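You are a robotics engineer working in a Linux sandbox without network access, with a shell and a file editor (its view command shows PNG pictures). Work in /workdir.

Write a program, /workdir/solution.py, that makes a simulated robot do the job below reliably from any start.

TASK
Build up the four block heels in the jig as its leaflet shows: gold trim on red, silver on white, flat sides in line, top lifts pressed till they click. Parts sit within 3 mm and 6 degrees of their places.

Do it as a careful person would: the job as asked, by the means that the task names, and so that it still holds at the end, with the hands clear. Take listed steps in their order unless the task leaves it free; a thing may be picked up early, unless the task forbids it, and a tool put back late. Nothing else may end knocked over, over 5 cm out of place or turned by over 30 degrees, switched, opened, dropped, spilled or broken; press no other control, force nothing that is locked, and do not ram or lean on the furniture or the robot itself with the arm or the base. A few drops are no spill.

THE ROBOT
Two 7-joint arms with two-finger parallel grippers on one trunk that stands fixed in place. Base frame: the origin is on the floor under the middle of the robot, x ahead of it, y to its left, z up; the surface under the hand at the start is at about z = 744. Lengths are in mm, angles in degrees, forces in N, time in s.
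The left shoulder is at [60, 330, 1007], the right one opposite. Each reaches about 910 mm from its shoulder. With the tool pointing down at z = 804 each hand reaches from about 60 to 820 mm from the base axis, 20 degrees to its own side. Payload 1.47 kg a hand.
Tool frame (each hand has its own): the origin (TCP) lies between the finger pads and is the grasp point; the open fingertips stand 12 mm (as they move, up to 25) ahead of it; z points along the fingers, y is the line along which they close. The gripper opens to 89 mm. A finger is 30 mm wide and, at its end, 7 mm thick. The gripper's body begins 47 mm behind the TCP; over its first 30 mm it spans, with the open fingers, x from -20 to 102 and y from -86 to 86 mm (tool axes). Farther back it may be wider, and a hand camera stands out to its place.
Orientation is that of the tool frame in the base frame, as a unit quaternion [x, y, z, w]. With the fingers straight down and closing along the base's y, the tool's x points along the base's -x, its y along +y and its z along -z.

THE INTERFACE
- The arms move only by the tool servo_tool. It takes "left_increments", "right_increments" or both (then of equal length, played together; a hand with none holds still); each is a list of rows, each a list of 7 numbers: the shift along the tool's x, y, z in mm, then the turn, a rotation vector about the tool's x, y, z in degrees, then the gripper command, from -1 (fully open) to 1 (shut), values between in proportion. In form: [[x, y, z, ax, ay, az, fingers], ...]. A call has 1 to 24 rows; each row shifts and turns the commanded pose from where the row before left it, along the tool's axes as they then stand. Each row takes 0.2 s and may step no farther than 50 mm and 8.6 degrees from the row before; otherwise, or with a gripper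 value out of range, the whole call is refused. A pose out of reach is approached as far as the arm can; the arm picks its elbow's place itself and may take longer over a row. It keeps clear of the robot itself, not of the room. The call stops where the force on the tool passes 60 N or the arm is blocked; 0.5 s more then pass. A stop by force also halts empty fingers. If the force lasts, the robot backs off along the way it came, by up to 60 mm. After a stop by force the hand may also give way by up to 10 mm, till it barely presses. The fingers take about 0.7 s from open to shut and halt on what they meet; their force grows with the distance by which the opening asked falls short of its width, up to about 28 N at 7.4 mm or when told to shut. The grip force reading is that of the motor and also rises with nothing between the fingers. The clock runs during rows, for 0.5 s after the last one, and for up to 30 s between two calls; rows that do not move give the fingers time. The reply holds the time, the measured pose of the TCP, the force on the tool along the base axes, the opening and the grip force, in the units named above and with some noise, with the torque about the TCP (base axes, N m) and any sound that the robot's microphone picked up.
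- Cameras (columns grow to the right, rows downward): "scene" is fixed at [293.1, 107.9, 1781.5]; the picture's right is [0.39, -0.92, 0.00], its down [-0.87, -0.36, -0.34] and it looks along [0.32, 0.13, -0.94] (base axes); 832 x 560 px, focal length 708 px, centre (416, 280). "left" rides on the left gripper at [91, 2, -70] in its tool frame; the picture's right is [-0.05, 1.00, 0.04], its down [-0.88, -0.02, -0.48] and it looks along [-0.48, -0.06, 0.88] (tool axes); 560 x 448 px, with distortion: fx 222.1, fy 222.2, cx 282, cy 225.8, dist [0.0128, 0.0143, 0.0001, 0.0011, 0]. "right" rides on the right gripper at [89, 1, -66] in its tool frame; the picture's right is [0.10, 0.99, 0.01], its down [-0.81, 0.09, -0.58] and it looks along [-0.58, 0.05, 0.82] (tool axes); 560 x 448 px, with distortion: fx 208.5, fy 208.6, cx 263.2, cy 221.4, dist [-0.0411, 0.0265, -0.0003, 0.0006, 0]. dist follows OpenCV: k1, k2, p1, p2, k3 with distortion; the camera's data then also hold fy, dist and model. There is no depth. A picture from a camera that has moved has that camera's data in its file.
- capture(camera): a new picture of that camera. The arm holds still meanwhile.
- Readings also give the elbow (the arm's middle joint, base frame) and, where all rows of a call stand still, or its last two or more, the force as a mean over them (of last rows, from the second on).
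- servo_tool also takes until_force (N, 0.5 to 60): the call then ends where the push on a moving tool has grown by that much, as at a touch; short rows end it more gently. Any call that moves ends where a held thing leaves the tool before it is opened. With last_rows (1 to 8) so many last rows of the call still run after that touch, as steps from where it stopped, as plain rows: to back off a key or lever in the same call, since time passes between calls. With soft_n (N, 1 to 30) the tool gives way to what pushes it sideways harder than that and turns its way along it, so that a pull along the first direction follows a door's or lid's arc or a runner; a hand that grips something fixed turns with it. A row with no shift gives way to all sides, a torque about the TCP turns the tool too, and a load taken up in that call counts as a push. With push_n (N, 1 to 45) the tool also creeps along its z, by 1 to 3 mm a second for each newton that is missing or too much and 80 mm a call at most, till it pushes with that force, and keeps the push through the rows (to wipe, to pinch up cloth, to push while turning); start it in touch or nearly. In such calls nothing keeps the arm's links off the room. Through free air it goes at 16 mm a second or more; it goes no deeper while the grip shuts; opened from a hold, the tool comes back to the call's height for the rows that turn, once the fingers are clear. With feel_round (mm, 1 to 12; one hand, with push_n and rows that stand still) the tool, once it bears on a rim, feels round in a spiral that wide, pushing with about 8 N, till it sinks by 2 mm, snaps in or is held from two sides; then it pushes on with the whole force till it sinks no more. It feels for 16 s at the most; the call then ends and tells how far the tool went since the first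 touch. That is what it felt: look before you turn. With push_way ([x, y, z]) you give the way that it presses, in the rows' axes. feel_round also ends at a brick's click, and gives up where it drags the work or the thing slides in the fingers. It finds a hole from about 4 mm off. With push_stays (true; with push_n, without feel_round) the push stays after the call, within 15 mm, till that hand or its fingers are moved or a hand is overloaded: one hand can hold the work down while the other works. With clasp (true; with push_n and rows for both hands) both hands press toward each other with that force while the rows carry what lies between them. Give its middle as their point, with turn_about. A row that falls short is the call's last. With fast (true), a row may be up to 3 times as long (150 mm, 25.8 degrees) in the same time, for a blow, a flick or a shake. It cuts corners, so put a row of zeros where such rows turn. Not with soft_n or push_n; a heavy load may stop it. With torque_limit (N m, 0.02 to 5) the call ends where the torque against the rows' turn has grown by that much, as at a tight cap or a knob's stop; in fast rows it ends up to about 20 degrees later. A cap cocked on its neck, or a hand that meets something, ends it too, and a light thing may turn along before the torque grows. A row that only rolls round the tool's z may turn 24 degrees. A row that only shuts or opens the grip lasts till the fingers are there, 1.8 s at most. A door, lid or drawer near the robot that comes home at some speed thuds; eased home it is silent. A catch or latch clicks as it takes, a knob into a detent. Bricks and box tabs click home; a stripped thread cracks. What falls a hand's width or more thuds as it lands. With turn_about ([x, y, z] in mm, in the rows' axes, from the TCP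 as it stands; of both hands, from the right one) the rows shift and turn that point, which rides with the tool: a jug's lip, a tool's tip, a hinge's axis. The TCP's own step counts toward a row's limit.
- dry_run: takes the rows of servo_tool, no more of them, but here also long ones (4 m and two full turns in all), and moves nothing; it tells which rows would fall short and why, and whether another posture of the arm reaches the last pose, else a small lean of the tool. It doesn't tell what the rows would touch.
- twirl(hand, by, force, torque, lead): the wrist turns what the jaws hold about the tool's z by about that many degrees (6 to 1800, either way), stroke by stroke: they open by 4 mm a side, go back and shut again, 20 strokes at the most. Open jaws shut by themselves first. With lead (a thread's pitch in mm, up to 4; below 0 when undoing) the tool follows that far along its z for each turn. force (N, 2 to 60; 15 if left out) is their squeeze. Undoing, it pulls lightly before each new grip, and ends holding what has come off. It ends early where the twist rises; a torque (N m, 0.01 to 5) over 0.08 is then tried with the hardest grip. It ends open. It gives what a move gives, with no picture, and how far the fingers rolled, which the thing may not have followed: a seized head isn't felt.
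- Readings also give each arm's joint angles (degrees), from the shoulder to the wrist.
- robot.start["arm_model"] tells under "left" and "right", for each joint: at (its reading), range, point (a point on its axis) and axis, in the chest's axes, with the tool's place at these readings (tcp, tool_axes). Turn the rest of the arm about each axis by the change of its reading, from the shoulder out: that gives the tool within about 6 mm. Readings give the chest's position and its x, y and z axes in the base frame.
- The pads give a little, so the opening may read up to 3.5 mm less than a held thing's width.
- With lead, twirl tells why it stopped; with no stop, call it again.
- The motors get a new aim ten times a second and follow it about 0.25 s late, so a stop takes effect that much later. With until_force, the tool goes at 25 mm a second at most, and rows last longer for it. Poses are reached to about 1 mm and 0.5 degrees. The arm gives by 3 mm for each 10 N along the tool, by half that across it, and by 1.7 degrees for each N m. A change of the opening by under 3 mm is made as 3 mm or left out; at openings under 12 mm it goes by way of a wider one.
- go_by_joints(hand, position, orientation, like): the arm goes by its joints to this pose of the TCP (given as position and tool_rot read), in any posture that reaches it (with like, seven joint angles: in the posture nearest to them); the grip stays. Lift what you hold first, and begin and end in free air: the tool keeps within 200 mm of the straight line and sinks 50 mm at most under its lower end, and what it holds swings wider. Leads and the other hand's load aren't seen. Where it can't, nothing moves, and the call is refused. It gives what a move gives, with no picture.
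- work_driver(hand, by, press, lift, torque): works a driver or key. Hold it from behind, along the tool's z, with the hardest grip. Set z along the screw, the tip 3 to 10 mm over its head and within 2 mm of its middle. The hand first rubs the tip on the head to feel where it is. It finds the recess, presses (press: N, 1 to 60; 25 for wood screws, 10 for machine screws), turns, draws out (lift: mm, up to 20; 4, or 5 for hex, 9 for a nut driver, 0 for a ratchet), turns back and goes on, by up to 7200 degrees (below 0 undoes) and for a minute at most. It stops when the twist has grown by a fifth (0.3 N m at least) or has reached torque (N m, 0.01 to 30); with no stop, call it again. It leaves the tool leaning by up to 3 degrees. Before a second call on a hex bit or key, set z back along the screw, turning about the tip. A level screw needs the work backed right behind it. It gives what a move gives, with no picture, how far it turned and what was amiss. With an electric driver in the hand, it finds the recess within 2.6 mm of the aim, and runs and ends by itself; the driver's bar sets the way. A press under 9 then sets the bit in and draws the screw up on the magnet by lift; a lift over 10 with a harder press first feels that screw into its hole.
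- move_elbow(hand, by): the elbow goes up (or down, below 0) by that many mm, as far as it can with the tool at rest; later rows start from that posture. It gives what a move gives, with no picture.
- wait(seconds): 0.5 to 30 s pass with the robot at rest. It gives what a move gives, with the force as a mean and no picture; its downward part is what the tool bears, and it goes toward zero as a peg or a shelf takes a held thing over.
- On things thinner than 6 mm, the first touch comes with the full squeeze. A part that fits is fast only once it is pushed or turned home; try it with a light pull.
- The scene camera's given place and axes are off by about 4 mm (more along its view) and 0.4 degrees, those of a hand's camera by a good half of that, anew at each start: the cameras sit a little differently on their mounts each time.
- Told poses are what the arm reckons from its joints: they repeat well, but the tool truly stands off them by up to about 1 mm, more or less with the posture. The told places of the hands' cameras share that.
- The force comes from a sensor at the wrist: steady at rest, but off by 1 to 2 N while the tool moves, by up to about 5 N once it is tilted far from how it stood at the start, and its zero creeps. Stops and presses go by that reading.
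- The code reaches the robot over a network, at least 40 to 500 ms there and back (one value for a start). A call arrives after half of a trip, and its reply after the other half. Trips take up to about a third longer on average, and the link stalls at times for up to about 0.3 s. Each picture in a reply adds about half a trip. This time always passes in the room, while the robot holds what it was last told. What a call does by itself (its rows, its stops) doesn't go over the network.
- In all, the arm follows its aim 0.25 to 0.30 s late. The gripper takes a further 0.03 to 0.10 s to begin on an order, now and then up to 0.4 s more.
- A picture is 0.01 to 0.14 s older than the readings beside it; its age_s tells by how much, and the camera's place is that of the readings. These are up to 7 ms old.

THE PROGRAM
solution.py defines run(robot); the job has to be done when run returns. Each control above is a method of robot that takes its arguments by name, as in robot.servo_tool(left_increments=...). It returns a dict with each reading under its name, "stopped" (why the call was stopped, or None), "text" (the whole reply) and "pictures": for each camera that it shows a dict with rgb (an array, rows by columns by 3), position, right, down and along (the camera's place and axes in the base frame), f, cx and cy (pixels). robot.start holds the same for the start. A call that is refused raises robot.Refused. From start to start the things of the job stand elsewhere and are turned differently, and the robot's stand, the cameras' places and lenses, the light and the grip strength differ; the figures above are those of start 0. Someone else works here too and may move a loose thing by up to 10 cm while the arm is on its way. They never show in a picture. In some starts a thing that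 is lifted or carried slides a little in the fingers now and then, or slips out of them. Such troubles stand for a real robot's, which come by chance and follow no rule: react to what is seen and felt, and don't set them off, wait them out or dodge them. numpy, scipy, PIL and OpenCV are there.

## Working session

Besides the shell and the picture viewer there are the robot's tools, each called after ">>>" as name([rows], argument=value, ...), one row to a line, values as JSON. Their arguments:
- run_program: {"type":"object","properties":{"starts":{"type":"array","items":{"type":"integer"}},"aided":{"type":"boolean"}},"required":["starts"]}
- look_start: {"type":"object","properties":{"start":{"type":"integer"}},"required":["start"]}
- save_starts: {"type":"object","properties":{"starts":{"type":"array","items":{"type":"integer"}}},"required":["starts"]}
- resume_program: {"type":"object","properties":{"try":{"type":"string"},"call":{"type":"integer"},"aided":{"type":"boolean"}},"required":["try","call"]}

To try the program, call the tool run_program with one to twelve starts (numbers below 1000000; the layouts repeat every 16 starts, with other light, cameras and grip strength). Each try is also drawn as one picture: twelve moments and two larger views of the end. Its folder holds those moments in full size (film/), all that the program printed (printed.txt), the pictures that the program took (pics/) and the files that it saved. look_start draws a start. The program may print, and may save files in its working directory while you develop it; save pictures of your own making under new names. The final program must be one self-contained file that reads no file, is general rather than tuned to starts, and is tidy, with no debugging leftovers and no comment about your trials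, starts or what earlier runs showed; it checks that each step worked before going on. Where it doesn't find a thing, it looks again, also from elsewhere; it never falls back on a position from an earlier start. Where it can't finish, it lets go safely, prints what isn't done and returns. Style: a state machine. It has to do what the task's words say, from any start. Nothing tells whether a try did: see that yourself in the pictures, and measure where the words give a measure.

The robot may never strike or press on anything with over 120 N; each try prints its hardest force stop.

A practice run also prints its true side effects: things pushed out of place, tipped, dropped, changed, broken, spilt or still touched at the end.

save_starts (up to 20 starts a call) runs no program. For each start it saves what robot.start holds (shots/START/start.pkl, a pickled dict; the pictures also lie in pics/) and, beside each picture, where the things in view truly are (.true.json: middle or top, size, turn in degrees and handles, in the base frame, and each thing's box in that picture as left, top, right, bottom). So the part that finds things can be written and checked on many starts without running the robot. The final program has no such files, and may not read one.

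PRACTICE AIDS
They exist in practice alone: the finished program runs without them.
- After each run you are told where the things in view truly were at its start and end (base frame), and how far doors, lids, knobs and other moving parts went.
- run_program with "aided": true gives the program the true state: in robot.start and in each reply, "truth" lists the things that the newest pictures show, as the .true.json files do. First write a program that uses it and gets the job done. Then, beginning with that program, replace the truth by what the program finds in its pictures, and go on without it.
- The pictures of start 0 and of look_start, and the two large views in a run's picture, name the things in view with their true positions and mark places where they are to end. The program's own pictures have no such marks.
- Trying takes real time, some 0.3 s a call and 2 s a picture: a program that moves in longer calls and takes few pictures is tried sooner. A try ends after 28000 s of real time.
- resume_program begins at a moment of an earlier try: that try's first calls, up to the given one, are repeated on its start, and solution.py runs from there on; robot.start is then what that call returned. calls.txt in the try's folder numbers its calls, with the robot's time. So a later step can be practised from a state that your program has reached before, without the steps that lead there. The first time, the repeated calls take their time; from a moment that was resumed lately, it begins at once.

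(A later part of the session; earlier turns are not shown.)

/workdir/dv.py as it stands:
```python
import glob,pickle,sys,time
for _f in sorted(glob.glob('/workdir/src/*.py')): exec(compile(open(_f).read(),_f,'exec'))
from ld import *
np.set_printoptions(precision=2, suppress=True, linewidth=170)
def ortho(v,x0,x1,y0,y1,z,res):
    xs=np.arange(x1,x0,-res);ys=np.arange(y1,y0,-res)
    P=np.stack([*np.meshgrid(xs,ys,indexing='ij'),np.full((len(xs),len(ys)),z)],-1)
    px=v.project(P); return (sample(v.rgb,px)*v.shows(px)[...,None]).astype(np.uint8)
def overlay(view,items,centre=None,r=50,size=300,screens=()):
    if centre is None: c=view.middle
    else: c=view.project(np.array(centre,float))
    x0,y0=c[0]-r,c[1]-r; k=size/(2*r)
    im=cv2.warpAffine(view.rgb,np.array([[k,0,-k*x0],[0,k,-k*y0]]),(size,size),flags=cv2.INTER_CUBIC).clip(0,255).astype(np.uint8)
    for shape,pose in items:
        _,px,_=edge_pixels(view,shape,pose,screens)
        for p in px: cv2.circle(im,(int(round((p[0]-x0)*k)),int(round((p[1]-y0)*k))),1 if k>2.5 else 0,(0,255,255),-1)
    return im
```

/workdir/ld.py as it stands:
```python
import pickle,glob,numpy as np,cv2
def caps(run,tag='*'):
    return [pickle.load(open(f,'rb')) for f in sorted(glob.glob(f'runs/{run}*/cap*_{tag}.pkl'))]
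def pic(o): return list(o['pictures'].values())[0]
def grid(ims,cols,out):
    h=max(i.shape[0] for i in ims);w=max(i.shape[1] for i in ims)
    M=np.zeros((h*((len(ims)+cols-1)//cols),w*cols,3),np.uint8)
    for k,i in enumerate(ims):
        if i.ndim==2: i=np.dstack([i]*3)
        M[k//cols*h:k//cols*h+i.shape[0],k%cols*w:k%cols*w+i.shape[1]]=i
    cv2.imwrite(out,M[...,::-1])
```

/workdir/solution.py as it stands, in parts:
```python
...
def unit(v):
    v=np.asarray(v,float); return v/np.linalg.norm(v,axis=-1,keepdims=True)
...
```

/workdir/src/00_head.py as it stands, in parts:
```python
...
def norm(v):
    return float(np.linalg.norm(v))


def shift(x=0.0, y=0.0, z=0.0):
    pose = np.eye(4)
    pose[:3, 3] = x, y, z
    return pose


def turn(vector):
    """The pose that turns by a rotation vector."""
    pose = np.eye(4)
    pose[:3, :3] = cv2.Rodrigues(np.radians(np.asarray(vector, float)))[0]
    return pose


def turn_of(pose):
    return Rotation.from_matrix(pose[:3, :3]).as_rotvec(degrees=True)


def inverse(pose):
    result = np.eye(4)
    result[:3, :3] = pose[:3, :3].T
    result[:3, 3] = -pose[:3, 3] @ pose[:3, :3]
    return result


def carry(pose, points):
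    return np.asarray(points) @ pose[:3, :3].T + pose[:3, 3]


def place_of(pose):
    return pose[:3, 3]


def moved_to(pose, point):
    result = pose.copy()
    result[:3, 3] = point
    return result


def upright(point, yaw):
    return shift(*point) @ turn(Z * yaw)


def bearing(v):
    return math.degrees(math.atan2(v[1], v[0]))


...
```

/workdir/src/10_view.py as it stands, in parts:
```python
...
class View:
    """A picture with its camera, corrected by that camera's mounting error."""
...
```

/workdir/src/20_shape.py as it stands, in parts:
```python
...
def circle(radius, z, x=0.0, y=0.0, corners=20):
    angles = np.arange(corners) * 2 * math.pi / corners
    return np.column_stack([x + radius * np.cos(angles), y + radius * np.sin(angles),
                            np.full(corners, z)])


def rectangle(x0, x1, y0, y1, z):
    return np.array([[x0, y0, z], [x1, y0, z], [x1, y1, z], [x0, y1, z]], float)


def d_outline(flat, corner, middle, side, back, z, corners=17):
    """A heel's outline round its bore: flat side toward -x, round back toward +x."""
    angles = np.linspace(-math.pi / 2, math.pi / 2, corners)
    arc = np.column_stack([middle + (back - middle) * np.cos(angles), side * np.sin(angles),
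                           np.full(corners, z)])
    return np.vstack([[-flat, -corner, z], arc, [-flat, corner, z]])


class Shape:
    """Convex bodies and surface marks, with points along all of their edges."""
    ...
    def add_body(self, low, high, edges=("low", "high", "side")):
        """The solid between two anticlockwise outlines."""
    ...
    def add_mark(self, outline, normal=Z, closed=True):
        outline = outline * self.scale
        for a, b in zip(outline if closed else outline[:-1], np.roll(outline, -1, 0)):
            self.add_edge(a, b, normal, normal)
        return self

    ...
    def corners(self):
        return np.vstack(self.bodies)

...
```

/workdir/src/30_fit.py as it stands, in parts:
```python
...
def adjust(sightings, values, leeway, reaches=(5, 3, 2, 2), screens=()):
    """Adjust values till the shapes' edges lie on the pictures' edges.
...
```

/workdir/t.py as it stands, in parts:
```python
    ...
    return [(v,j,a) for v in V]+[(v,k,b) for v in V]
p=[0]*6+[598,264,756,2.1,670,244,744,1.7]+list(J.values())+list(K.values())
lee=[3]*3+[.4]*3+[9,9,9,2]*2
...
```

View /workdir/v/a.png

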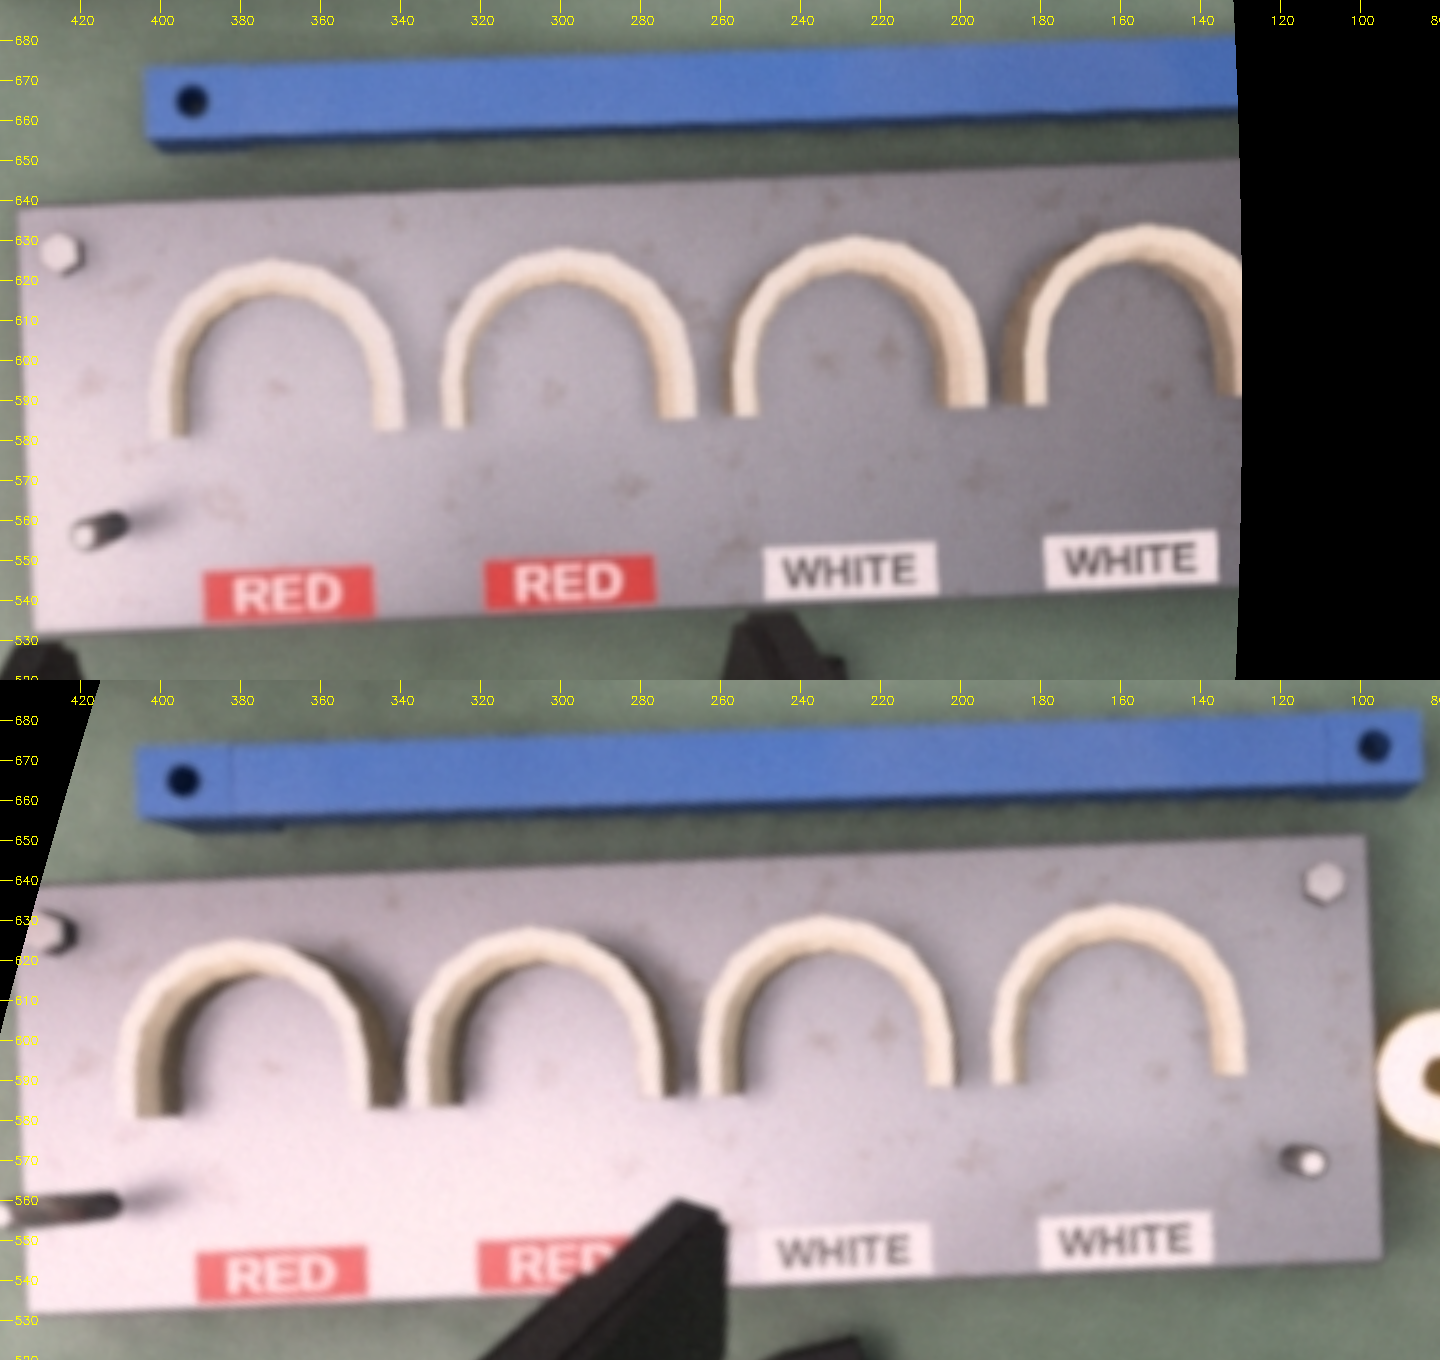

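```bash
cd /workdir; sed -i 's/^lee=/p=np.array(p,float)+np.random.RandomState(0).randn(len(p))*0.01\nlee=/' t.py; time python3 t.py; cp t.py dev/measure_jig.py
```

```text
[ -0.67  -0.88   0.81  -0.06   0.09   0.02 598.46 265.54 756.07   2.29 669.03 244.59 744.48   1.68] [0.9  0.92 0.92 0.93 0.92 0.89 0.84 0.91 0.85 0.89 0.88 0.99 1.   1.   0.99 0.84 0.81 1.   0.99 0.97  nan 0.65]
{'x0': -58.83, 'x1': 46.75, 'hy': 168.46, 'th': 4.19, 'pitch': 69.86, 'lx0': -60.01, 'lx1': -45.19, 'lw': 21.35, 'px': -33.13, 'py': 147.51, 'pr': 3.66, 'ph': 18.82, 'nh': 7.72, 'ri': 25.19, 'ro': 30.34, 'ne': 12.06, 'nb': 24.87, 'pt': 2.31} {'hl': 159.3, 'hw': 8.65, 'h': 12.29, 'hy': 147.47, 'hr': 3.87, 'be': 135.91, 'bz': 3.41}
real	0m2.176s
user	0m3.338s
sys	0m0.068s
```

```bash
cd /workdir; sed -i 's/598,264,756,2.1/598,265,750.5,2.2/; s/th=12,/th=6.4,/; s/hy=169,/hy=172,/; s/nh=8,/nh=11,/; s/ph=20/ph=24/' t.py; time python3 t.py
```

```text
[ -0.66  -0.86   0.82  -0.05   0.09   0.02 598.46 265.54 755.98   2.29 669.03 244.6  744.5    1.68] [0.9  0.92 0.92 0.92 0.91 0.89 0.84 0.91 0.85 0.89 0.89 0.99 1.   1.   0.99 0.83 0.81 1.   0.99 0.97  nan 0.63]
{'x0': -58.89, 'x1': 46.79, 'hy': 168.5, 'th': 3.71, 'pitch': 69.87, 'lx0': -60.01, 'lx1': -45.21, 'lw': 21.35, 'px': -33.13, 'py': 147.51, 'pr': 3.65, 'ph': 19.03, 'nh': 7.8, 'ri': 25.18, 'ro': 30.35, 'ne': 12.06, 'nb': 24.85, 'pt': 2.3} {'hl': 159.3, 'hw': 8.65, 'h': 12.27, 'hy': 147.47, 'hr': 3.87, 'be': 135.91, 'bz': 3.4}
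real	0m2.211s
user	0m3.401s
sys	0m0.052s
```

View /workdir/v/a.png

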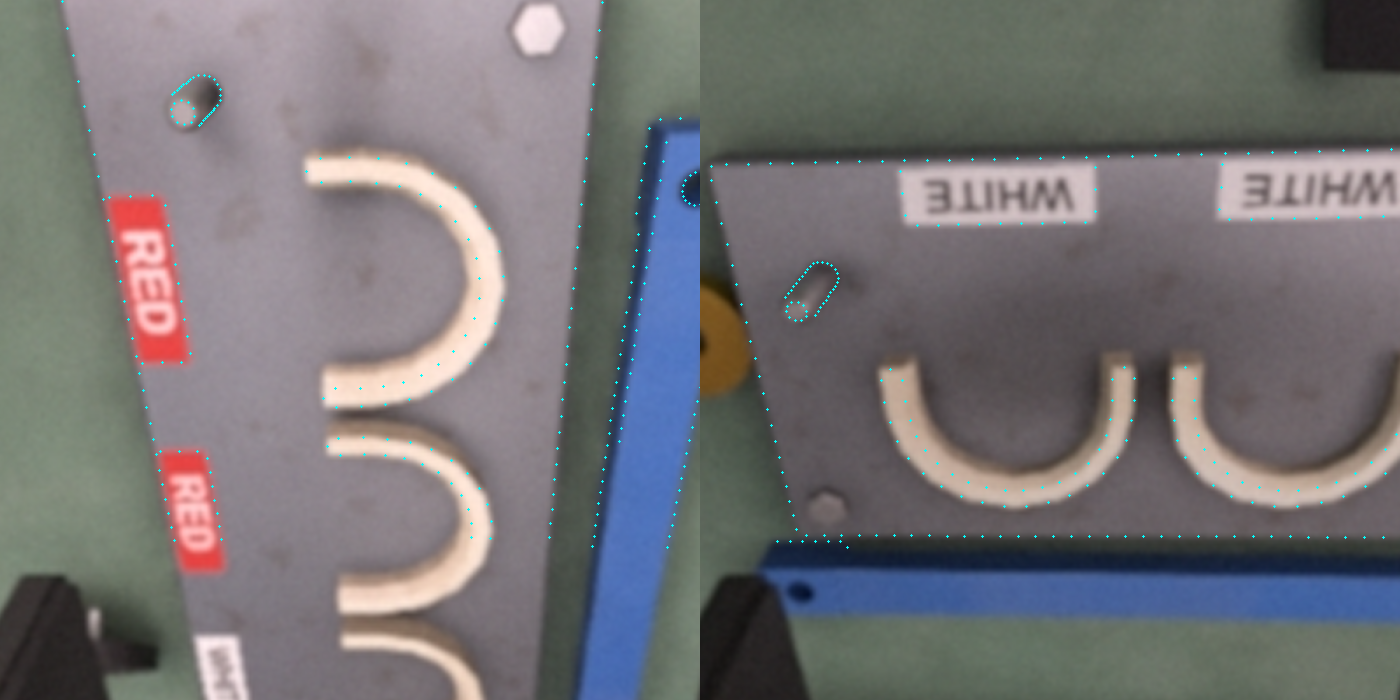

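```bash
cd /workdir; cat > t.py <<'EOF'
from dv import *
from functools import lru_cache
E={'left':np.array([-0.66,-0.86,0.82,-0.05,0.09,0.02]),'right':np.zeros(6)}
def views(t): return [View(pic(o),E[list(o['pictures'])[0]]) for o in caps('007',t)]
D=dict(plate=dict(f=16.5,w=15.5,m=0,s=16.5,b=16.5,h=8,r=4.7,tp=0),
 lift=dict(f=16.5,w=15.5,m=0,s=16.5,b=16.5,h=7.5,pr=1.5,pl=12,tp=0),
 heel=dict(f=22,w=21,m=0,s=22.5,b=23,f2=16.5,w2=15.5,m2=0,s2=16.5,b2=16.5,h=44,r=4.7),
 tube=dict(r=3.7,ri=2))
@lru_cache(50)
def plate(f,w,m,s,b,h,r,tp): return Shape(1,2).add_body(d_outline(f,w,m,s,b,0),d_outline(f-tp,w-tp,m,s-tp,b-tp,h)).add_mark(circle(r,h))
@lru_cache(50)
def lift(f,w,m,s,b,h,pr,pl,tp): return Shape(1,2).add_body(d_outline(f,w,m,s,b,0),d_outline(f-tp,w-tp,m,s-tp,b-tp,h)).add_body(circle(pr,-pl,corners=12),circle(pr,0,corners=12),('low','side'))
@lru_cache(50)
def heel(f,w,m,s,b,f2,w2,m2,s2,b2,h,r): return Shape(1,2).add_body(d_outline(f,w,m,s,b,0),d_outline(f2,w2,m2,s2,b2,h)).add_mark(circle(r,h))
@lru_cache(50)
def tube(r,ri): return Shape(1,1.5).add_body(circle(r,-14),circle(r,0),('high','side')).add_mark(circle(ri,0,corners=12))
O=[('gold','plate',[621,546,744],-161+90,0),('silver','plate',[660,7,744],-119+90,0),('red','heel',[411,283,744],-102+90,0),('white','heel',[747,-124,744],95+90,0),
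 ('lift','lift',[507,243,754],8,36),('lift2','lift',[394,94,754],-7,36),('racklift','lift',[766,250,762],-3,0)]+[('tube','tube',[x,y,784],0,0) for x,y in((717,430),(720,399),(723,368),(725,337))]
VV={t:views(t) for t,*_ in O}
n=6+6*len(O)
def sight(p):
    E['right'][:]=p[:6]; k=n;S={}
    for name,d in D.items(): S[name]=globals()[name](*p[k:k+len(d)]);k+=len(d)
    out=[]
    for i,(t,name,*_) in enumerate(O):
        q=p[6+6*i:12+6*i]; P=upright(q[:3],q[3])@turn(X*q[4])@turn(Z*q[5])
        out+=[(v,S[name],P) for v in VV[t]]
    return out
p=[0]*6; lee=[3]*3+[.3]*3
for t,name,c,yaw,tilt in O: p+=[*c,yaw,tilt,0]; lee+=[3,3,3 if name in('lift','tube') else 0.2,4,2 if tilt else 1e-3,4 if tilt else 1e-3]
for d in D.values(): p+=list(d.values())
p=np.array(p,float)+np.random.RandomState(0).randn(len(p))*0.01
p,sh=adjust(sight,p,lee+[1e-3]*(len(p)-n),(8,5,4))
p,sh=adjust(sight,p,lee+[2]*(len(p)-n),(4,3,3,2,2,2,2))
print(p[:6],sh);print(p[6:n].reshape(-1,6));k=n
for name,d in D.items(): print(name,{a:round(float(x),2) for a,x in zip(d,p[k:])});k+=len(d)
S=sight(p)
grid([overlay(v,[(s,P)],carry(P,s.corners.mean(0)),55 if s.corners[:,2].max()>30 else 20 if s.corners[:,2].max()<1 else 36,280) for v,s,P in S[::2][:18]],6,'v/a.png')
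EOF
time python3 t.py; cp t.py dev/measure_parts.py
```

```text
[ 1.1   1.17  2.79  0.01  0.18 -0.1 ] [0.88 1.   0.92 0.95 0.77 0.8  1.   0.77 0.85 0.86 0.82 0.99 0.92 0.89 0.86 0.59 0.55 0.71 0.69 0.63 0.73 0.59 0.59 0.69 0.52 1.   0.94 0.7  0.81 1.   0.78 0.93 1.
 0.79 0.85 1.   0.97 0.76]
[[ 620.22  546.13  744.18  -70.61    0.      0.01]
 [ 659.79    6.78  743.88  -28.53    0.01   -0.  ]
 [ 410.53  283.32  744.09  -12.04    0.01   -0.01]
 [ 746.82 -124.01  744.19  185.44    0.02    0.01]
 [ 507.49  241.6   753.28    6.02   38.32    2.66]
 [ 394.04   93.03  753.53   -8.6    38.24    3.16]
 [ 765.2   250.06  764.8    -3.73   -0.01    0.01]
 [ 716.73  430.72  782.93    0.25   -0.01   -0.01]
 [ 719.41  399.63  783.05    0.3    -0.01   -0.  ]
 [ 722.19  368.6   783.08   -0.25    0.     -0.  ]
 [ 724.83  337.59  783.14   -0.09    0.01    0.  ]]
plate {'f': 16.5, 'w': 15.66, 'm': 0.02, 's': 16.53, 'b': 16.42, 'h': 8.04, 'r': 4.97, 'tp': -0.25}
lift {'f': 16.27, 'w': 15.27, 'm': 1.6, 's': 16.33, 'b': 16.03, 'h': 7.89, 'pr': -0.03, 'pl': 11.0, 'tp': 0.07}
heel {'f': 22.81, 'w': 21.48, 'm': 0.32, 's': 22.57, 'b': 22.42, 'f2': 16.57, 'w2': 15.94, 'm2': 0.06, 's2': 16.88, 'b2': 16.92, 'h': 43.96, 'r': 4.45}
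tube {'r': 1.73, 'ri': 1.78}
real	0m3.749s
user	0m4.859s
sys	0m0.144s
```

View /workdir/v/a.png

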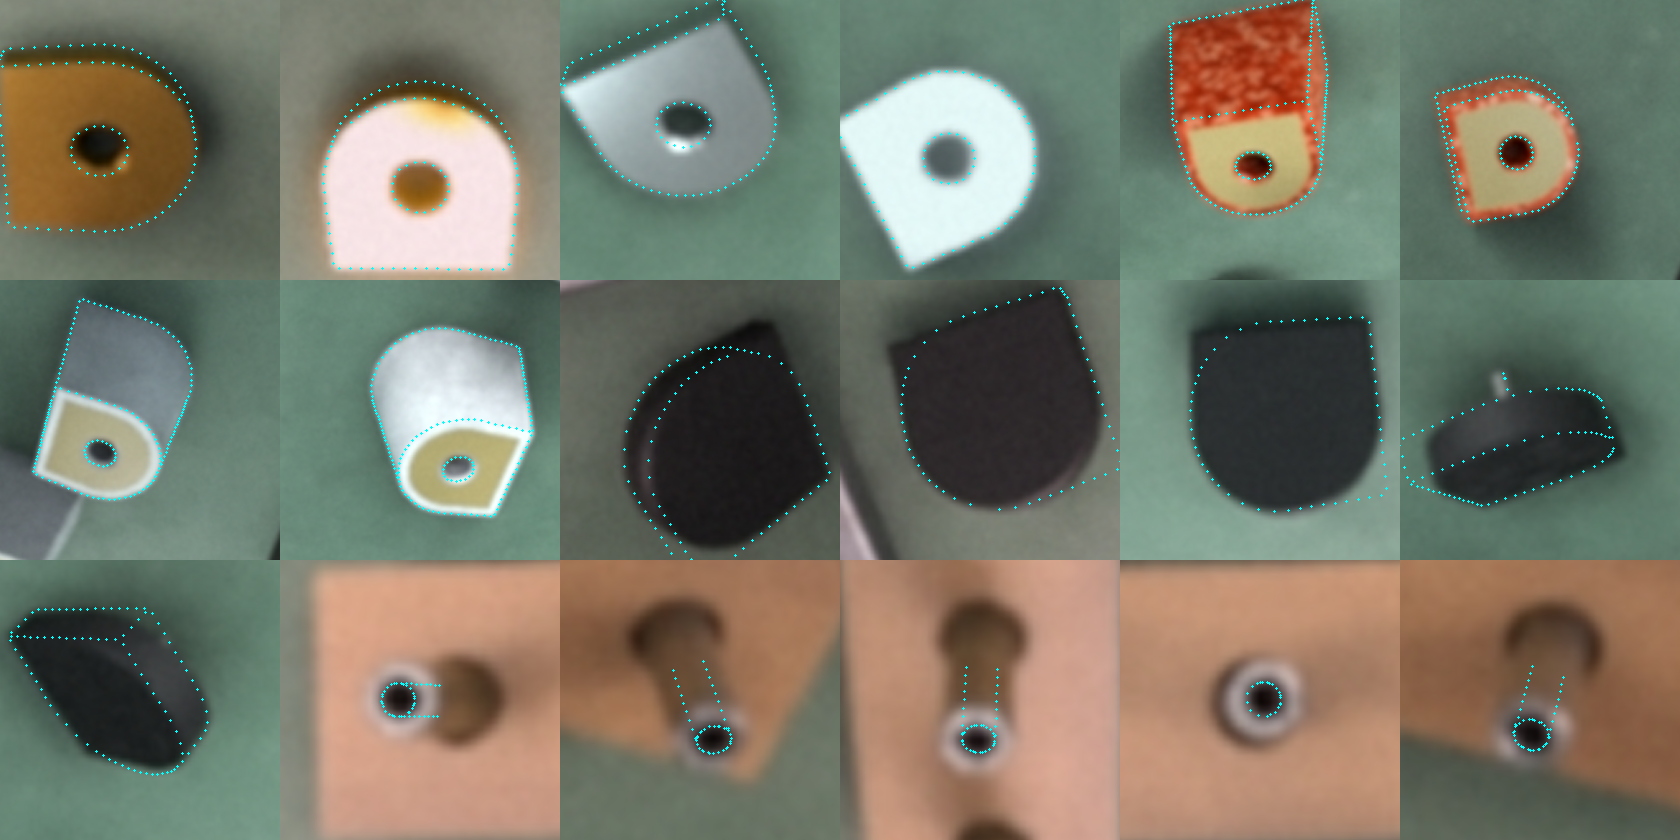

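```bash
cd /workdir; sed -i 's/@turn(X\*q\[4\])@turn/@turn(-Y*q[4])@turn/; s/754\],8,36/754],98,36/; s/754\],-7,36/754],83,36/' t.py; python3 t.py | sed -n '7,9p;15p'; cp t.py dev/measure_parts.py
python3 - <<'EOF'
from dv import *
ims=[]
for t,k in (('gold',1),('silver',2)):
    p=pic(caps('007',t)[k]); im=p['rgb'][235:448,60:520].astype(float)
    ims.append(cv2.resize((255*(im/255)**0.55).astype(np.uint8),None,fx=3,fy=3,interpolation=cv2.INTER_CUBIC))
grid(ims,1,'v/a.png')
EOF
```

```text
 [ 507.01  242.33  753.68   97.55   39.41   -0.06]
 [ 393.76   93.79  753.73   82.74   38.71   -0.01]
 [ 765.52  250.05  764.02   -3.78   -0.01    0.01]
lift {'f': 16.62, 'w': 15.42, 'm': 0.06, 's': 16.11, 'b': 16.06, 'h': 8.06, 'pr': 0.85, 'pl': 10.22, 'tp': -0.01}
```

View /workdir/v/a.png

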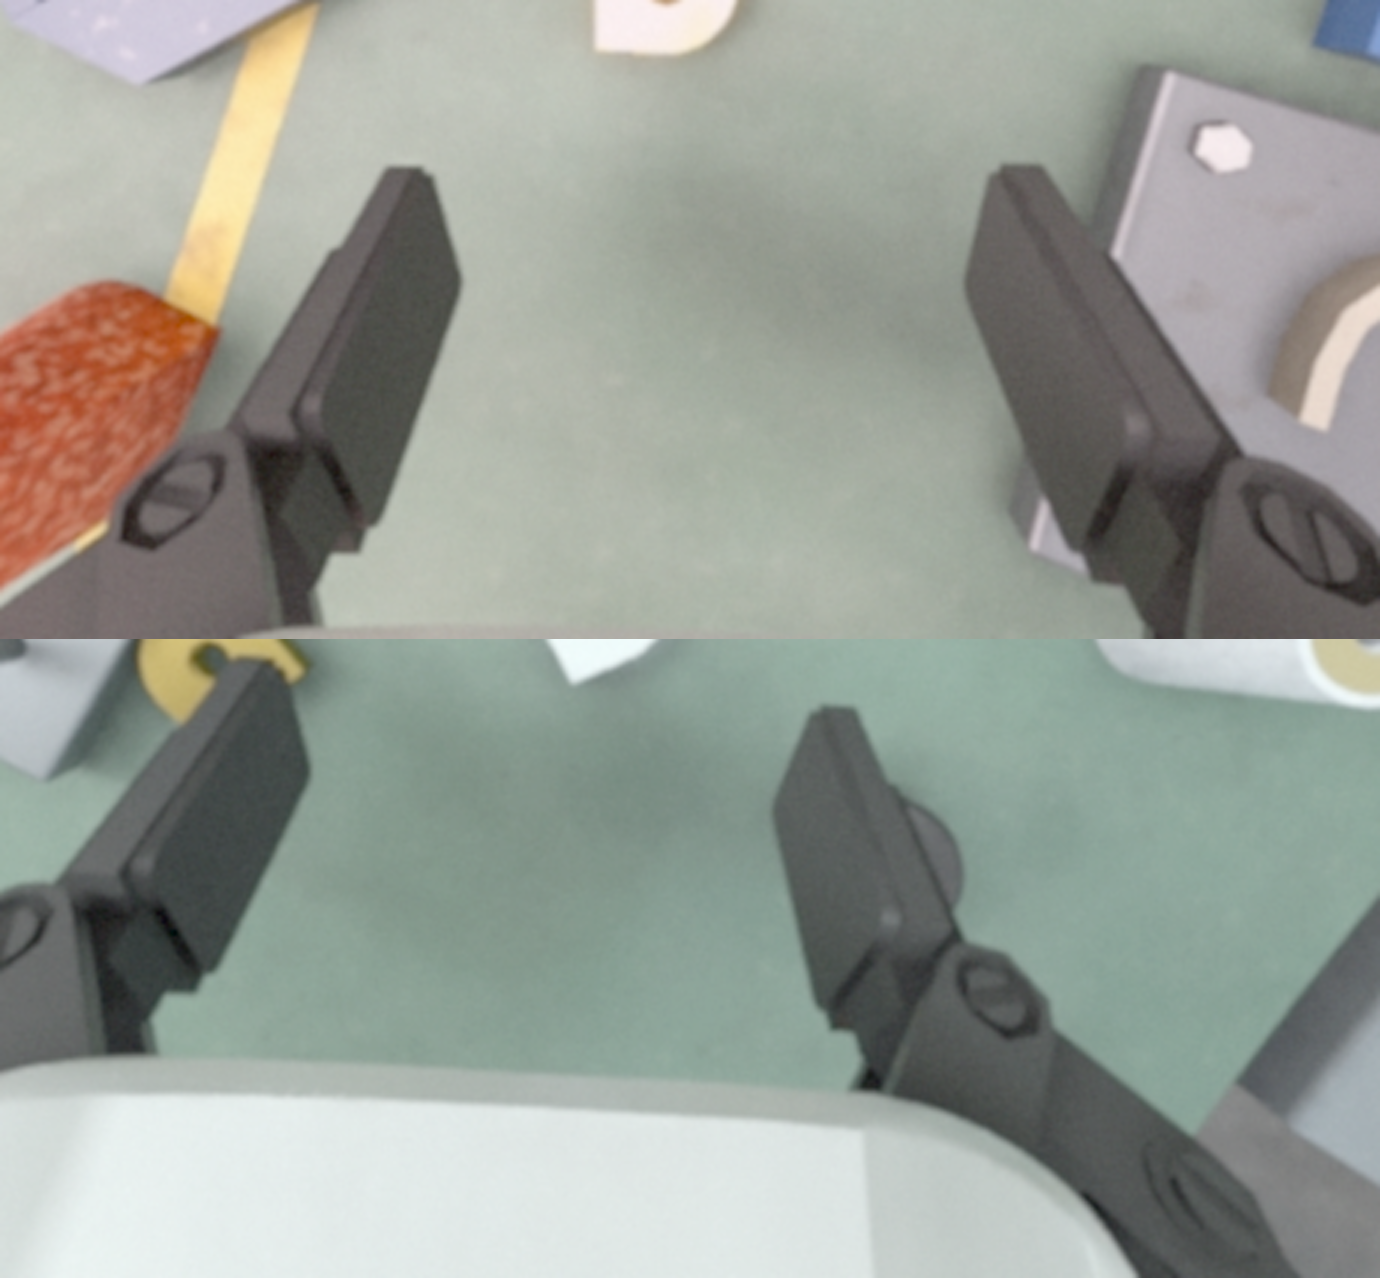

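```bash
cd /workdir; cat >> dv.py <<'EOF'
def tool(last,h):
    P=shift(*last[h+'_position']); P[:3,:3]=Rotation.from_quat(last[h+'_tool_rot']).as_matrix(); return P
EOF
cat > t.py <<'EOF'
from dv import *
from functools import lru_cache
E={'left':np.array([-0.66,-0.86,0.82,-0.05,0.09,0.02]),'right':np.array([1.1,1.17,2.79,0.01,0.18,-0.1])}
F=dict(za=11.5,xb=-15,zc=12.2,yd=7,ye=9)
@lru_cache(50)
def fing(za,xb,zc,yd,ye):
    S=Shape(1,1.2);g=44.4
    for s in(-1,1):
        for a,b in (([-11,g,za],[11,g,za]),([xb,g,7],[xb,g,-20]),([16,g+2.5,zc],[16,g+6,zc]),([16,g+yd,10],[16,g+yd,0]),([16,g+ye,-6],[16,g+ye,-22])):
            S.add_mark(np.array([a,b])*[1,s,1],X,False)
    return S
for h,t in(('left','gold'),('right','silver')):
    V=[(View(pic(o),E[h]),tool(o['last'],h)) for o in caps('007',t)]
    p,sh=adjust(lambda p:[(v,fing(*p),P) for v,P in V],list(F.values()),[2]*5); print(h,p,sh)
    if h=='left': ims=[overlay(V[1][0],[(fing(*p),V[1][1])],carry(V[1][1],[0,s*50,-5]),70,500) for s in(-1,1)]; p0=p
grid(ims,2,'v/a.png')
L=[]
for s in range(56):
    st=pickle.load(open(f'shots/{s}/start.pkl','rb'))
    for h in E:
        e=np.zeros(6); v=View(st['pictures'][h],e); P=tool(st,h)
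        def sight(p): e[:]=p; return [(v,fing(*p0),P)]
        p,sh=adjust(sight,[0]*6,[2.5]*3+[.25]*3,(14,10,6,3,2,2)); L.append([*p,*sh])
L=np.array(L); print(np.median(L,0),L.mean(0),L.std(0),L.min(0),L.max(0),(L[:,6]<.8).sum(),sep='\n');print(L[:2])
EOF
python3 t.py
```

```text
left [ 10.24 -13.93   9.3    6.82   8.25] [1.   0.95 0.95 0.95]
right [ 10.45 -14.6    9.22   6.53   7.13] [0.9  0.91 0.94 0.74]
[-0.46  0.6   0.54 -0.03  0.02  0.    0.92]
[-0.49  0.6   0.77 -0.02  0.01  0.01  0.91]
[1.3  1.7  2.48 0.05 0.09 0.13 0.07]
[-3.87 -4.53 -5.1  -0.19 -0.31 -0.64  0.5 ]
[3.21 3.96 6.17 0.07 0.16 0.31 1.  ]
9
[[-0.95 -0.78  0.49 -0.    0.11 -0.04  1.  ]
 [ 1.07  0.8   2.17 -0.07  0.05  0.06  0.9 ]]
```

```bash
cd /workdir; cp t.py dev/measure_fingers.py
cat > src/25_parts.py <<'EOF'
# ---------------------------------------- the kit's measures, before scaling

JIG_THICKNESS = 11.9
NEST_PITCH = 69.87
PIN_X, PIN_Y, PIN_HEIGHT = -33.13, 147.5, 19.0
LABEL_X = (-58.9, -45.2)
KEEPER_LENGTH, KEEPER_WIDTH, KEEPER_HEIGHT = 318.7, 17.3, 12.6
HEEL_FOOT, HEEL_TOP, HEEL_HEIGHT = 22.6, 16.75, 44.0
TUBE_RADIUS, TUBE_BORE, TUBE_LENGTH = 3.75, 1.8, 34.7
TRIM_RADIUS, TRIM_HEIGHT = 16.55, 7.9
LIFT_HEIGHT, LIFT_PIN, LIFT_TILT = 7.9, 11.4, 36.5


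def jig_shape(scale):
    shape = Shape(scale, spacing=4)
    shape.add_body(rectangle(-59.6, 47.5, -169.2, 169.2, -JIG_THICKNESS),
                   rectangle(-58.9, 46.8, -168.5, 168.5, 0), ["high"])
    for y in np.arange(-1.5, 2) * NEST_PITCH:
        shape.add_mark(rectangle(*LABEL_X, y - 21.35, y + 21.35, 0), closed=False)
        inner, outer = (d_outline(12, r, 0, r, r - 0.3, 7.8, 9) + Y * y for r in (25.2, 30.35))
        shape.add_mark(np.vstack([outer, inner[::-1]]))
    for y in (-PIN_Y, PIN_Y):
        shape.add_body(circle(3.65, 0, PIN_X, y), circle(3.65, PIN_HEIGHT - 1.5, PIN_X, y),
                       ["low", "side"])
        shape.add_mark(circle(2.3, PIN_HEIGHT, PIN_X, y, 10))
    return shape


def keeper_shape(scale):
    shape = Shape(scale, spacing=3)
    x, end, foot = KEEPER_WIDTH / 2, KEEPER_LENGTH / 2, 135.9
    for y0, y1, z, edges in ((-end, end, 3.4, "high"), (-foot, foot, 3.4, "low"),
                             (-end, -foot, 0, "low"), (foot, end, 0, "low")):
        shape.add_body(rectangle(-x, x, y0, y1, z), rectangle(-x, x, y0, y1, KEEPER_HEIGHT),
                       [edges])
    for y in (-PIN_Y, PIN_Y):
        shape.add_mark(circle(3.9, KEEPER_HEIGHT, 0, y))
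    return shape


def heel_shape(scale):
    foot = d_outline(22.75, 21.45, 0, HEEL_FOOT, 22.45, 0)
    top = d_outline(16.6, 15.9, 0, HEEL_TOP, HEEL_TOP, HEEL_HEIGHT)
    return Shape(scale).add_body(foot, top).add_mark(circle(4.45, HEEL_HEIGHT))


def tube_shape(scale):
    shape = Shape(scale).add_body(circle(TUBE_RADIUS, 0), circle(TUBE_RADIUS, TUBE_LENGTH))
    return shape.add_mark(circle(TUBE_BORE, TUBE_LENGTH, corners=12))


def trim_shape(scale):
    low, high = (d_outline(TRIM_RADIUS, 15.8, 0, TRIM_RADIUS, TRIM_RADIUS, z)
                 for z in (0, TRIM_HEIGHT))
    return Shape(scale).add_body(low, high).add_mark(circle(4.95, TRIM_HEIGHT))


def lift_shape(scale):
    low, high = (d_outline(16.5, 15.5, 0, 16.2, 16.2, z) for z in (0, LIFT_HEIGHT))
    pin = (circle(1.5, z, corners=12) for z in (-LIFT_PIN, 0))
    return Shape(scale).add_body(low, high).add_body(*pin, [])


EOF
cat > src/40_arm.py <<'EOF'
# ------------------------------------------------------------------- arms

FULL_GAP = 88.8
TOOL_DOWN = np.diag([1.0, -1.0, -1.0, 1.0])


class Trouble(Exception):
    """A step did not work out."""


def tip_reach(gap):
    """How far the fingertips stand ahead of the TCP at an opening."""
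    return float(np.interp(gap, (0, 17, 33.6, 44.4, 55.7, 66.5, 78, FULL_GAP),
                           (25.0, 25.2, 24.7, 23.7, 22.1, 19.8, 16.6, 12.2)))


class Arm:
    """One arm with its gripper and camera; readings is shared by both arms."""

    def __init__(self, robot, side, readings):
        self.robot, self.side, self.readings = robot, side, readings
        self.model = robot.start["arm_model"][side]
        self.chest = np.array(robot.start["chest position"])
        points, axes, tool = self.chain(np.zeros(7))
        self.shoulder, self.sense = points[1], np.sign(axes[0][2])
        self.upper_arm, self.forearm = (points[3] - points[1])[::2], (points[5] - points[3])[::2]
        self.wrist_offset, self.hand_length = np.abs(place_of(tool) - points[5])[::2]
        self.mount_error = np.zeros(6)
        self.camera = inverse(self.pose) @ View(robot.start["pictures"][side], np.zeros(6)).pose
        self.aim, self.grip = self.pose, -1.0

    @property
    def pose(self):
        pose = shift(*self.readings[self.side + "_position"])
        pose[:3, :3] = Rotation.from_quat(self.readings[self.side + "_tool_rot"]).as_matrix()
        return pose

    @property
    def gap(self):
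        return self.readings[self.side + "_finger_gap"]

    @property
    def force(self):
        return np.array(self.readings[self.side + "_force"])

    @property
    def joints(self):
        return np.array(self.readings[self.side + "_joint angles"])

    def chain(self, joints):
        """The joints' points and axes, and the tool's pose, at these joint angles."""
        motion, points, axes = shift(*self.chest), [], []
        for angle, at, point, axis in zip(joints, *map(self.model.get, ("at", "point", "axis"))):
            points.append(carry(motion, point))
            axes.append(motion[:3, :3] @ axis)
            pivot = shift(*point)
            motion = motion @ pivot @ turn(unit(axis) * (angle - at)) @ inverse(pivot)
        tool = shift(*self.model["tcp"])
        tool[:3, :3] = np.transpose(self.model["tool_axes"])
        return np.array(points), np.array(axes), motion @ tool

    def posture(self, pose):
        """Elbow-up joint angles for a pose, and how much farther the arm could stretch."""
        down = pose[:3, 2]
        neck = place_of(pose) - self.hand_length * down - self.shoulder
        upper, fore = norm(self.upper_arm), norm(self.forearm)
        along = unit(neck * [1, 1, 0])
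        for _ in range(8):
            outward = unit(along - down * (along @ down))
            wrist = neck - self.wrist_offset * outward
            span, swing = norm(wrist), math.atan2(wrist[1], wrist[0])
            slope = math.acos(wrist[2] / span)
            near, far = (math.acos(max(-1, min(1, (a * a + span * span - b * b) / (2 * a * span))))
                         for a, b in ((upper, fore), (fore, upper)))
            shoulder = slope - near - math.atan2(*self.upper_arm)
            pitch = slope + far - math.atan2(*self.forearm)
            along = np.array([math.sin(pitch) * math.cos(swing),
                              math.sin(pitch) * math.sin(swing), math.cos(pitch)])
        across = np.array([-math.sin(swing), math.cos(swing), 0])
        hinge = unit(np.cross(along, down))
        roll = math.atan2(np.cross(across, hinge) @ along, across @ hinge)
        spin = math.atan2(-outward @ pose[:3, 1], outward @ pose[:3, 0])
        joints = np.degrees([swing, shoulder, 0, pitch - shoulder, roll,
                             math.acos(along @ down), spin])
        joints[::2] *= self.sense
        return joints, upper + fore - span

    def reaches(self, pose, spare=14):
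        joints, stretch = self.posture(pose)
        return (stretch > spare and abs(joints[6]) < 168 and abs(joints[4]) < 100
                and 14 < joints[5] < 150 and joints[3] < 160)

    def azimuth(self, point):
        return bearing(point[:2] - self.shoulder[:2])

    def call(self, control, **arguments):
        reply = getattr(self.robot, control)(**arguments)
        self.readings.update(reply)
        return reply

    def rows(self, rows, **options):
        rows = [[*map(float, row), self.grip] for row in rows]
        return self.call("servo_tool", **{self.side + "_increments": rows}, **options)

    def swing(self, pose):
        """Go to a pose by the joints, with the elbow up."""
        try:
            reply = self.call("go_by_joints", hand=self.side, position=place_of(pose).tolist(),
                              orientation=Rotation.from_matrix(pose[:3, :3]).as_quat().tolist(),
                              like=self.posture(pose)[0].tolist())
        except self.robot.Refused as refusal:
            raise Trouble(f"the {self.side} arm finds no way: {refusal}") from refusal
        self.aim = pose
        if reply["stopped"] or norm(place_of(self.pose) - place_of(pose)) > 8:
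            self.aim = self.pose
            raise Trouble(f"the {self.side} arm was stopped on its way")

    def slide(self, pose, stride=30.0, pause=0, **options):
        """Go to a pose along a straight line; returns the last reply."""
        start = self.aim
        way, twist = place_of(pose) - place_of(start), turn_of(inverse(start) @ pose)
        count = max(1, math.ceil(norm(way) / stride), math.ceil(norm(twist) / 7))
        rows = [[*(way / count) @ (start @ turn(twist * k / count))[:3, :3], *twist / count]
                for k in range(count)] + [[0] * 6] * pause
        self.aim = pose
        for first in range(0, len(rows), 24):
            reply = self.rows(rows[first:first + 24], **options)
            if reply["stopped"]:
                gone = (place_of(self.pose) - place_of(start)) @ unit(way)
                self.aim = moved_to(start, place_of(start) + gone * unit(way))
                if norm(twist) > 0.5 or norm(place_of(self.aim) - place_of(self.pose)) > 3:
                    self.aim = self.pose
                break
        return reply

    def nudge(self, way, **options):
        return self.slide(shift(*way) @ self.aim, **options)

    def settle(self, pose, within=0.3, turned=0.4):
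        """Creep till the measured pose lies right over the one wanted."""
        for _ in range(6):
            miss = place_of(pose) - place_of(self.pose)
            twist = turn_of(inverse(self.pose) @ pose)
            if norm(miss * [1, 1, 0.4]) < within and norm(twist) < turned:
                break
            self.rows([[*0.7 * miss @ pose[:3, :3], *0.7 * twist * (norm(twist) > turned / 2)],
                       [0] * 6])
        self.aim = pose

    def open_to(self, gap):
        self.grip = float(np.clip(1 - 2 * gap / FULL_GAP, -1, 1))
        return self.rows([[0] * 6] * 2)

    def picture(self):
        return View(self.robot.capture(camera=self.side)["pictures"][self.side], self.mount_error)


EOF
cat > dev/log.py <<'EOF'


import pickle, time
np.set_printoptions(precision=2, suppress=True, linewidth=170)
class Logged:
    def __init__(s, robot, verbose=False):
        s._r=robot; s.start=robot.start; s.Refused=robot.Refused; s.n=0; s.last=dict(robot.start); s.tag=''; s.verbose=verbose
        s.f=open('log.txt','w'); s.truth=robot.start.get('truth')
        pickle.dump({k:v for k,v in robot.start.items()},open('start.pkl','wb'))
    def note(s,*a):
        print('#',*a,file=s.f,flush=True)
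    def __getattr__(s,name):
        def call(**kw):
            o=getattr(s._r,name)(**kw); s.n+=1
            if 'truth' in o: s.truth=o['truth']
            if name=='capture':
                d=dict(o); d['last']={k:v for k,v in s.last.items() if k not in('pictures','text','truth','arm_model')}
                pickle.dump(d,open(f"cap{s.n:04d}_{kw['camera']}_{s.tag}.pkl",'wb')); print(s.n,'capture',kw['camera'],s.tag,file=s.f,flush=True)
            elif name!='dry_run':
                s.last.update(o); h=kw.get('hand') or ('right' if 'right_increments' in kw else 'left')
                rows=kw.get(h+'_increments'); opt={k:v for k,v in kw.items() if 'increments' not in k and k not in('hand','position','orientation','like')}
                extra=[l for l in o['text'].split('\n') if not l.startswith(('left','right','time','chest'))]
                print(s.n,o['time'],name[:5],h[0],np.sum(rows,0)[:3] if rows else '',opt or '','p',o[h+'_position'],'F',o[h+'_force'],'gap',o[h+'_finger_gap'],o[h+'_gripper_force'],' | '.join(e.replace('the force on the tool changed by as much as was asked; the commanded pose now lies on the row\'s line, as far along as the tool got','touch') for e in extra),file=s.f,flush=True)
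            return o
        return call
EOF
cat > dev/exp1.py <<'EOF'
def run(robot):
    robot=Logged(robot); rd=dict(robot.start); L=Arm(robot,'left',rd); R=Arm(robot,'right',rd)
    R.swing(upright([150,-680,1080],-75)@TOOL_DOWN); L.swing(upright([450,300,1080],0)@TOOL_DOWN)
    J=upright([598.46,265.54,756.0],2.29); T=744.3
    def grasp(yaw,tipz,w): return shift(0,0,tipz+tip_reach(w))@turn(Z*yaw)@TOOL_DOWN
    def up(z=880): L.slide(moved_to(L.aim,[*place_of(L.aim)[:2],z]))
    def over(P,z=880): L.swing(moved_to(P,[*place_of(P)[:2],z]))
    def snap(t): robot.tag=t; L.picture()
    def pick(P,G,w,t):
        robot.note('pick',t,L.posture(P@G)); L.open_to(w+14); over(P@G); L.slide(shift(0,0,25)@P@G); snap(t+'0'); L.slide(P@G,stride=8); L.settle(P@G); snap(t+'1'); L.open_to(0); snap(t+'2'); up(); snap(t+'3')
    def truth(n): robot.note([(t['centre'],t['yaw'],t['tilt'],t['foot_top_z']) for t in robot.truth if n in t['name']])
    def place(P,G,w,t,hover,f=4,deep=3):
        robot.note('place',t,place_of(P@G),L.posture(P@G)); over(P@G,890); L.slide(shift(0,0,hover)@P@G); L.settle(shift(0,0,hover)@P@G,turned=.15); snap(t+'4')
        L.nudge([0,0,-hover-deep],stride=3,until_force=f); snap(t+'5'); truth(t); L.open_to(w+8); snap(t+'6'); up(890); snap(t+'7'); truth(t)
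    N=J@shift(0,0.5*NEST_PITCH,0)
    G=grasp(0,24,39); pick(upright([410.4,283.5,T],-12.04),G,40,'heel'); place(N,G,40,'heel',14)
    G=grasp(90,5,17); pick(upright([669.1,244.6,T],1.68),G,15,'keeper'); place(J@shift(PIN_X,0,0),G,15,'keeper',24)
    G=grasp(0,-11,8); pick(upright([722.2,368.6,783.4],0),G,8,'tube'); place(N@shift(0,0,44+TUBE_LENGTH),G,8,'tube',4,deep=22)
    G=grasp(0,2,33); pick(upright([620.22,546.13,T],-70.6),G,33,'gold'); place(N@shift(0,0,44),G,33,'gold',14)
    G=grasp(0,2.5,33); pick(upright([507.0,242.4,753.7],97.55)@turn(-Y*36.5),G,33,'lift'); place(N@shift(0,0,44+8),G,33,'lift',16,f=8,deep=1)
    L.open_to(0); P=N@shift(0,0,44+16)@grasp(0,0,0); robot.note('press',place_of(P)); L.slide(shift(0,0,15)@P); L.settle(shift(0,0,15)@P)
    for f in (3,10,10,10,10): L.nudge([0,0,-20],stride=1,until_force=f)
    up(); L.open_to(89); snap('end'); truth('lift')
EOF
cat src/*.py dev/log.py dev/exp1.py > solution.py
```

```text
(no output)
```

>>> run_program(starts=[0], aided=true)

```text
start 0: the program ran to its end; ended at 156 s after 141 calls; force stops 0; side effects: none; picture: runs/008_start0/film.png
truly, at the start (base frame, mm): keeper bar middle [670.0, 244.0, 751.0], turned 92.0 degrees; red block heel middle [482.0, 646.0, 766.0], turned -3.0 degrees; steel heel tube middle [717.0, 430.0, 766.0], turned 80.0 degrees; gold trim plate middle [592.0, 78.0, 748.0], turned -15.0 degrees; red block heel middle [411.0, 283.0, 766.0], turned -102.0 degrees; steel heel tube middle [720.0, 399.0, 766.0], turned 63.0 degrees; gold trim plate middle [621.0, 546.0, 748.0], turned -161.0 degrees; white block heel middle [747.0, -124.0, 766.0], turned 95.0 degrees; steel heel tube middle [723.0, 368.0, 766.0], turned 82.0 degrees; silver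 trim plate middle [715.0, 563.0, 748.0], turned -31.0 degrees; white block heel middle [761.0, -49.0, 766.0], turned 6.0 degrees; steel heel tube middle [725.0, 337.0, 766.0], turned -107.0 degrees; silver trim plate middle [660.0, 7.0, 748.0], turned -119.0 degrees; top lift middle [766.0, 250.0, 760.0], turned -93.0 degrees; top lift middle [507.0, 243.0, 753.0], turned 8.0 degrees; top lift middle [394.0, 94.0, 753.0], turned -7.0 degrees
truly, at the end (base frame, mm): keeper bar middle [566.0, 263.0, 762.0], turned 92.0 degrees; red block heel middle [482.0, 646.0, 766.0], turned -3.0 degrees; steel heel tube middle [717.0, 430.0, 766.0], turned 79.0 degrees; gold trim plate middle [592.0, 78.0, 748.0], turned -15.0 degrees; red block heel middle [597.0, 300.0, 778.0], turned -89.0 degrees; steel heel tube middle [720.0, 399.0, 766.0], turned 62.0 degrees; gold trim plate middle [666.0, 578.0, 748.0], turned -165.0 degrees; white block heel middle [747.0, -124.0, 766.0], turned 95.0 degrees; silver trim plate middle [715.0, 563.0, 748.0], turned -31.0 degrees; white block heel middle [761.0, -49.0, 766.0], turned 6.0 degrees; steel heel tube middle [725.0, 337.0, 766.0], turned -108.0 degrees; silver trim plate middle [660.0, 7.0, 748.0], turned -119.0 degrees; top lift middle [766.0, 250.0, 760.0], turned -93.0 degrees; top lift middle [598.0, 300.0, 807.0], turned -88.0 degrees; top lift middle [394.0, 94.0, 753.0], turned -7.0 degrees; top lift middle [647.0, -98.0, 753.0], turned -170.0 degrees
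```

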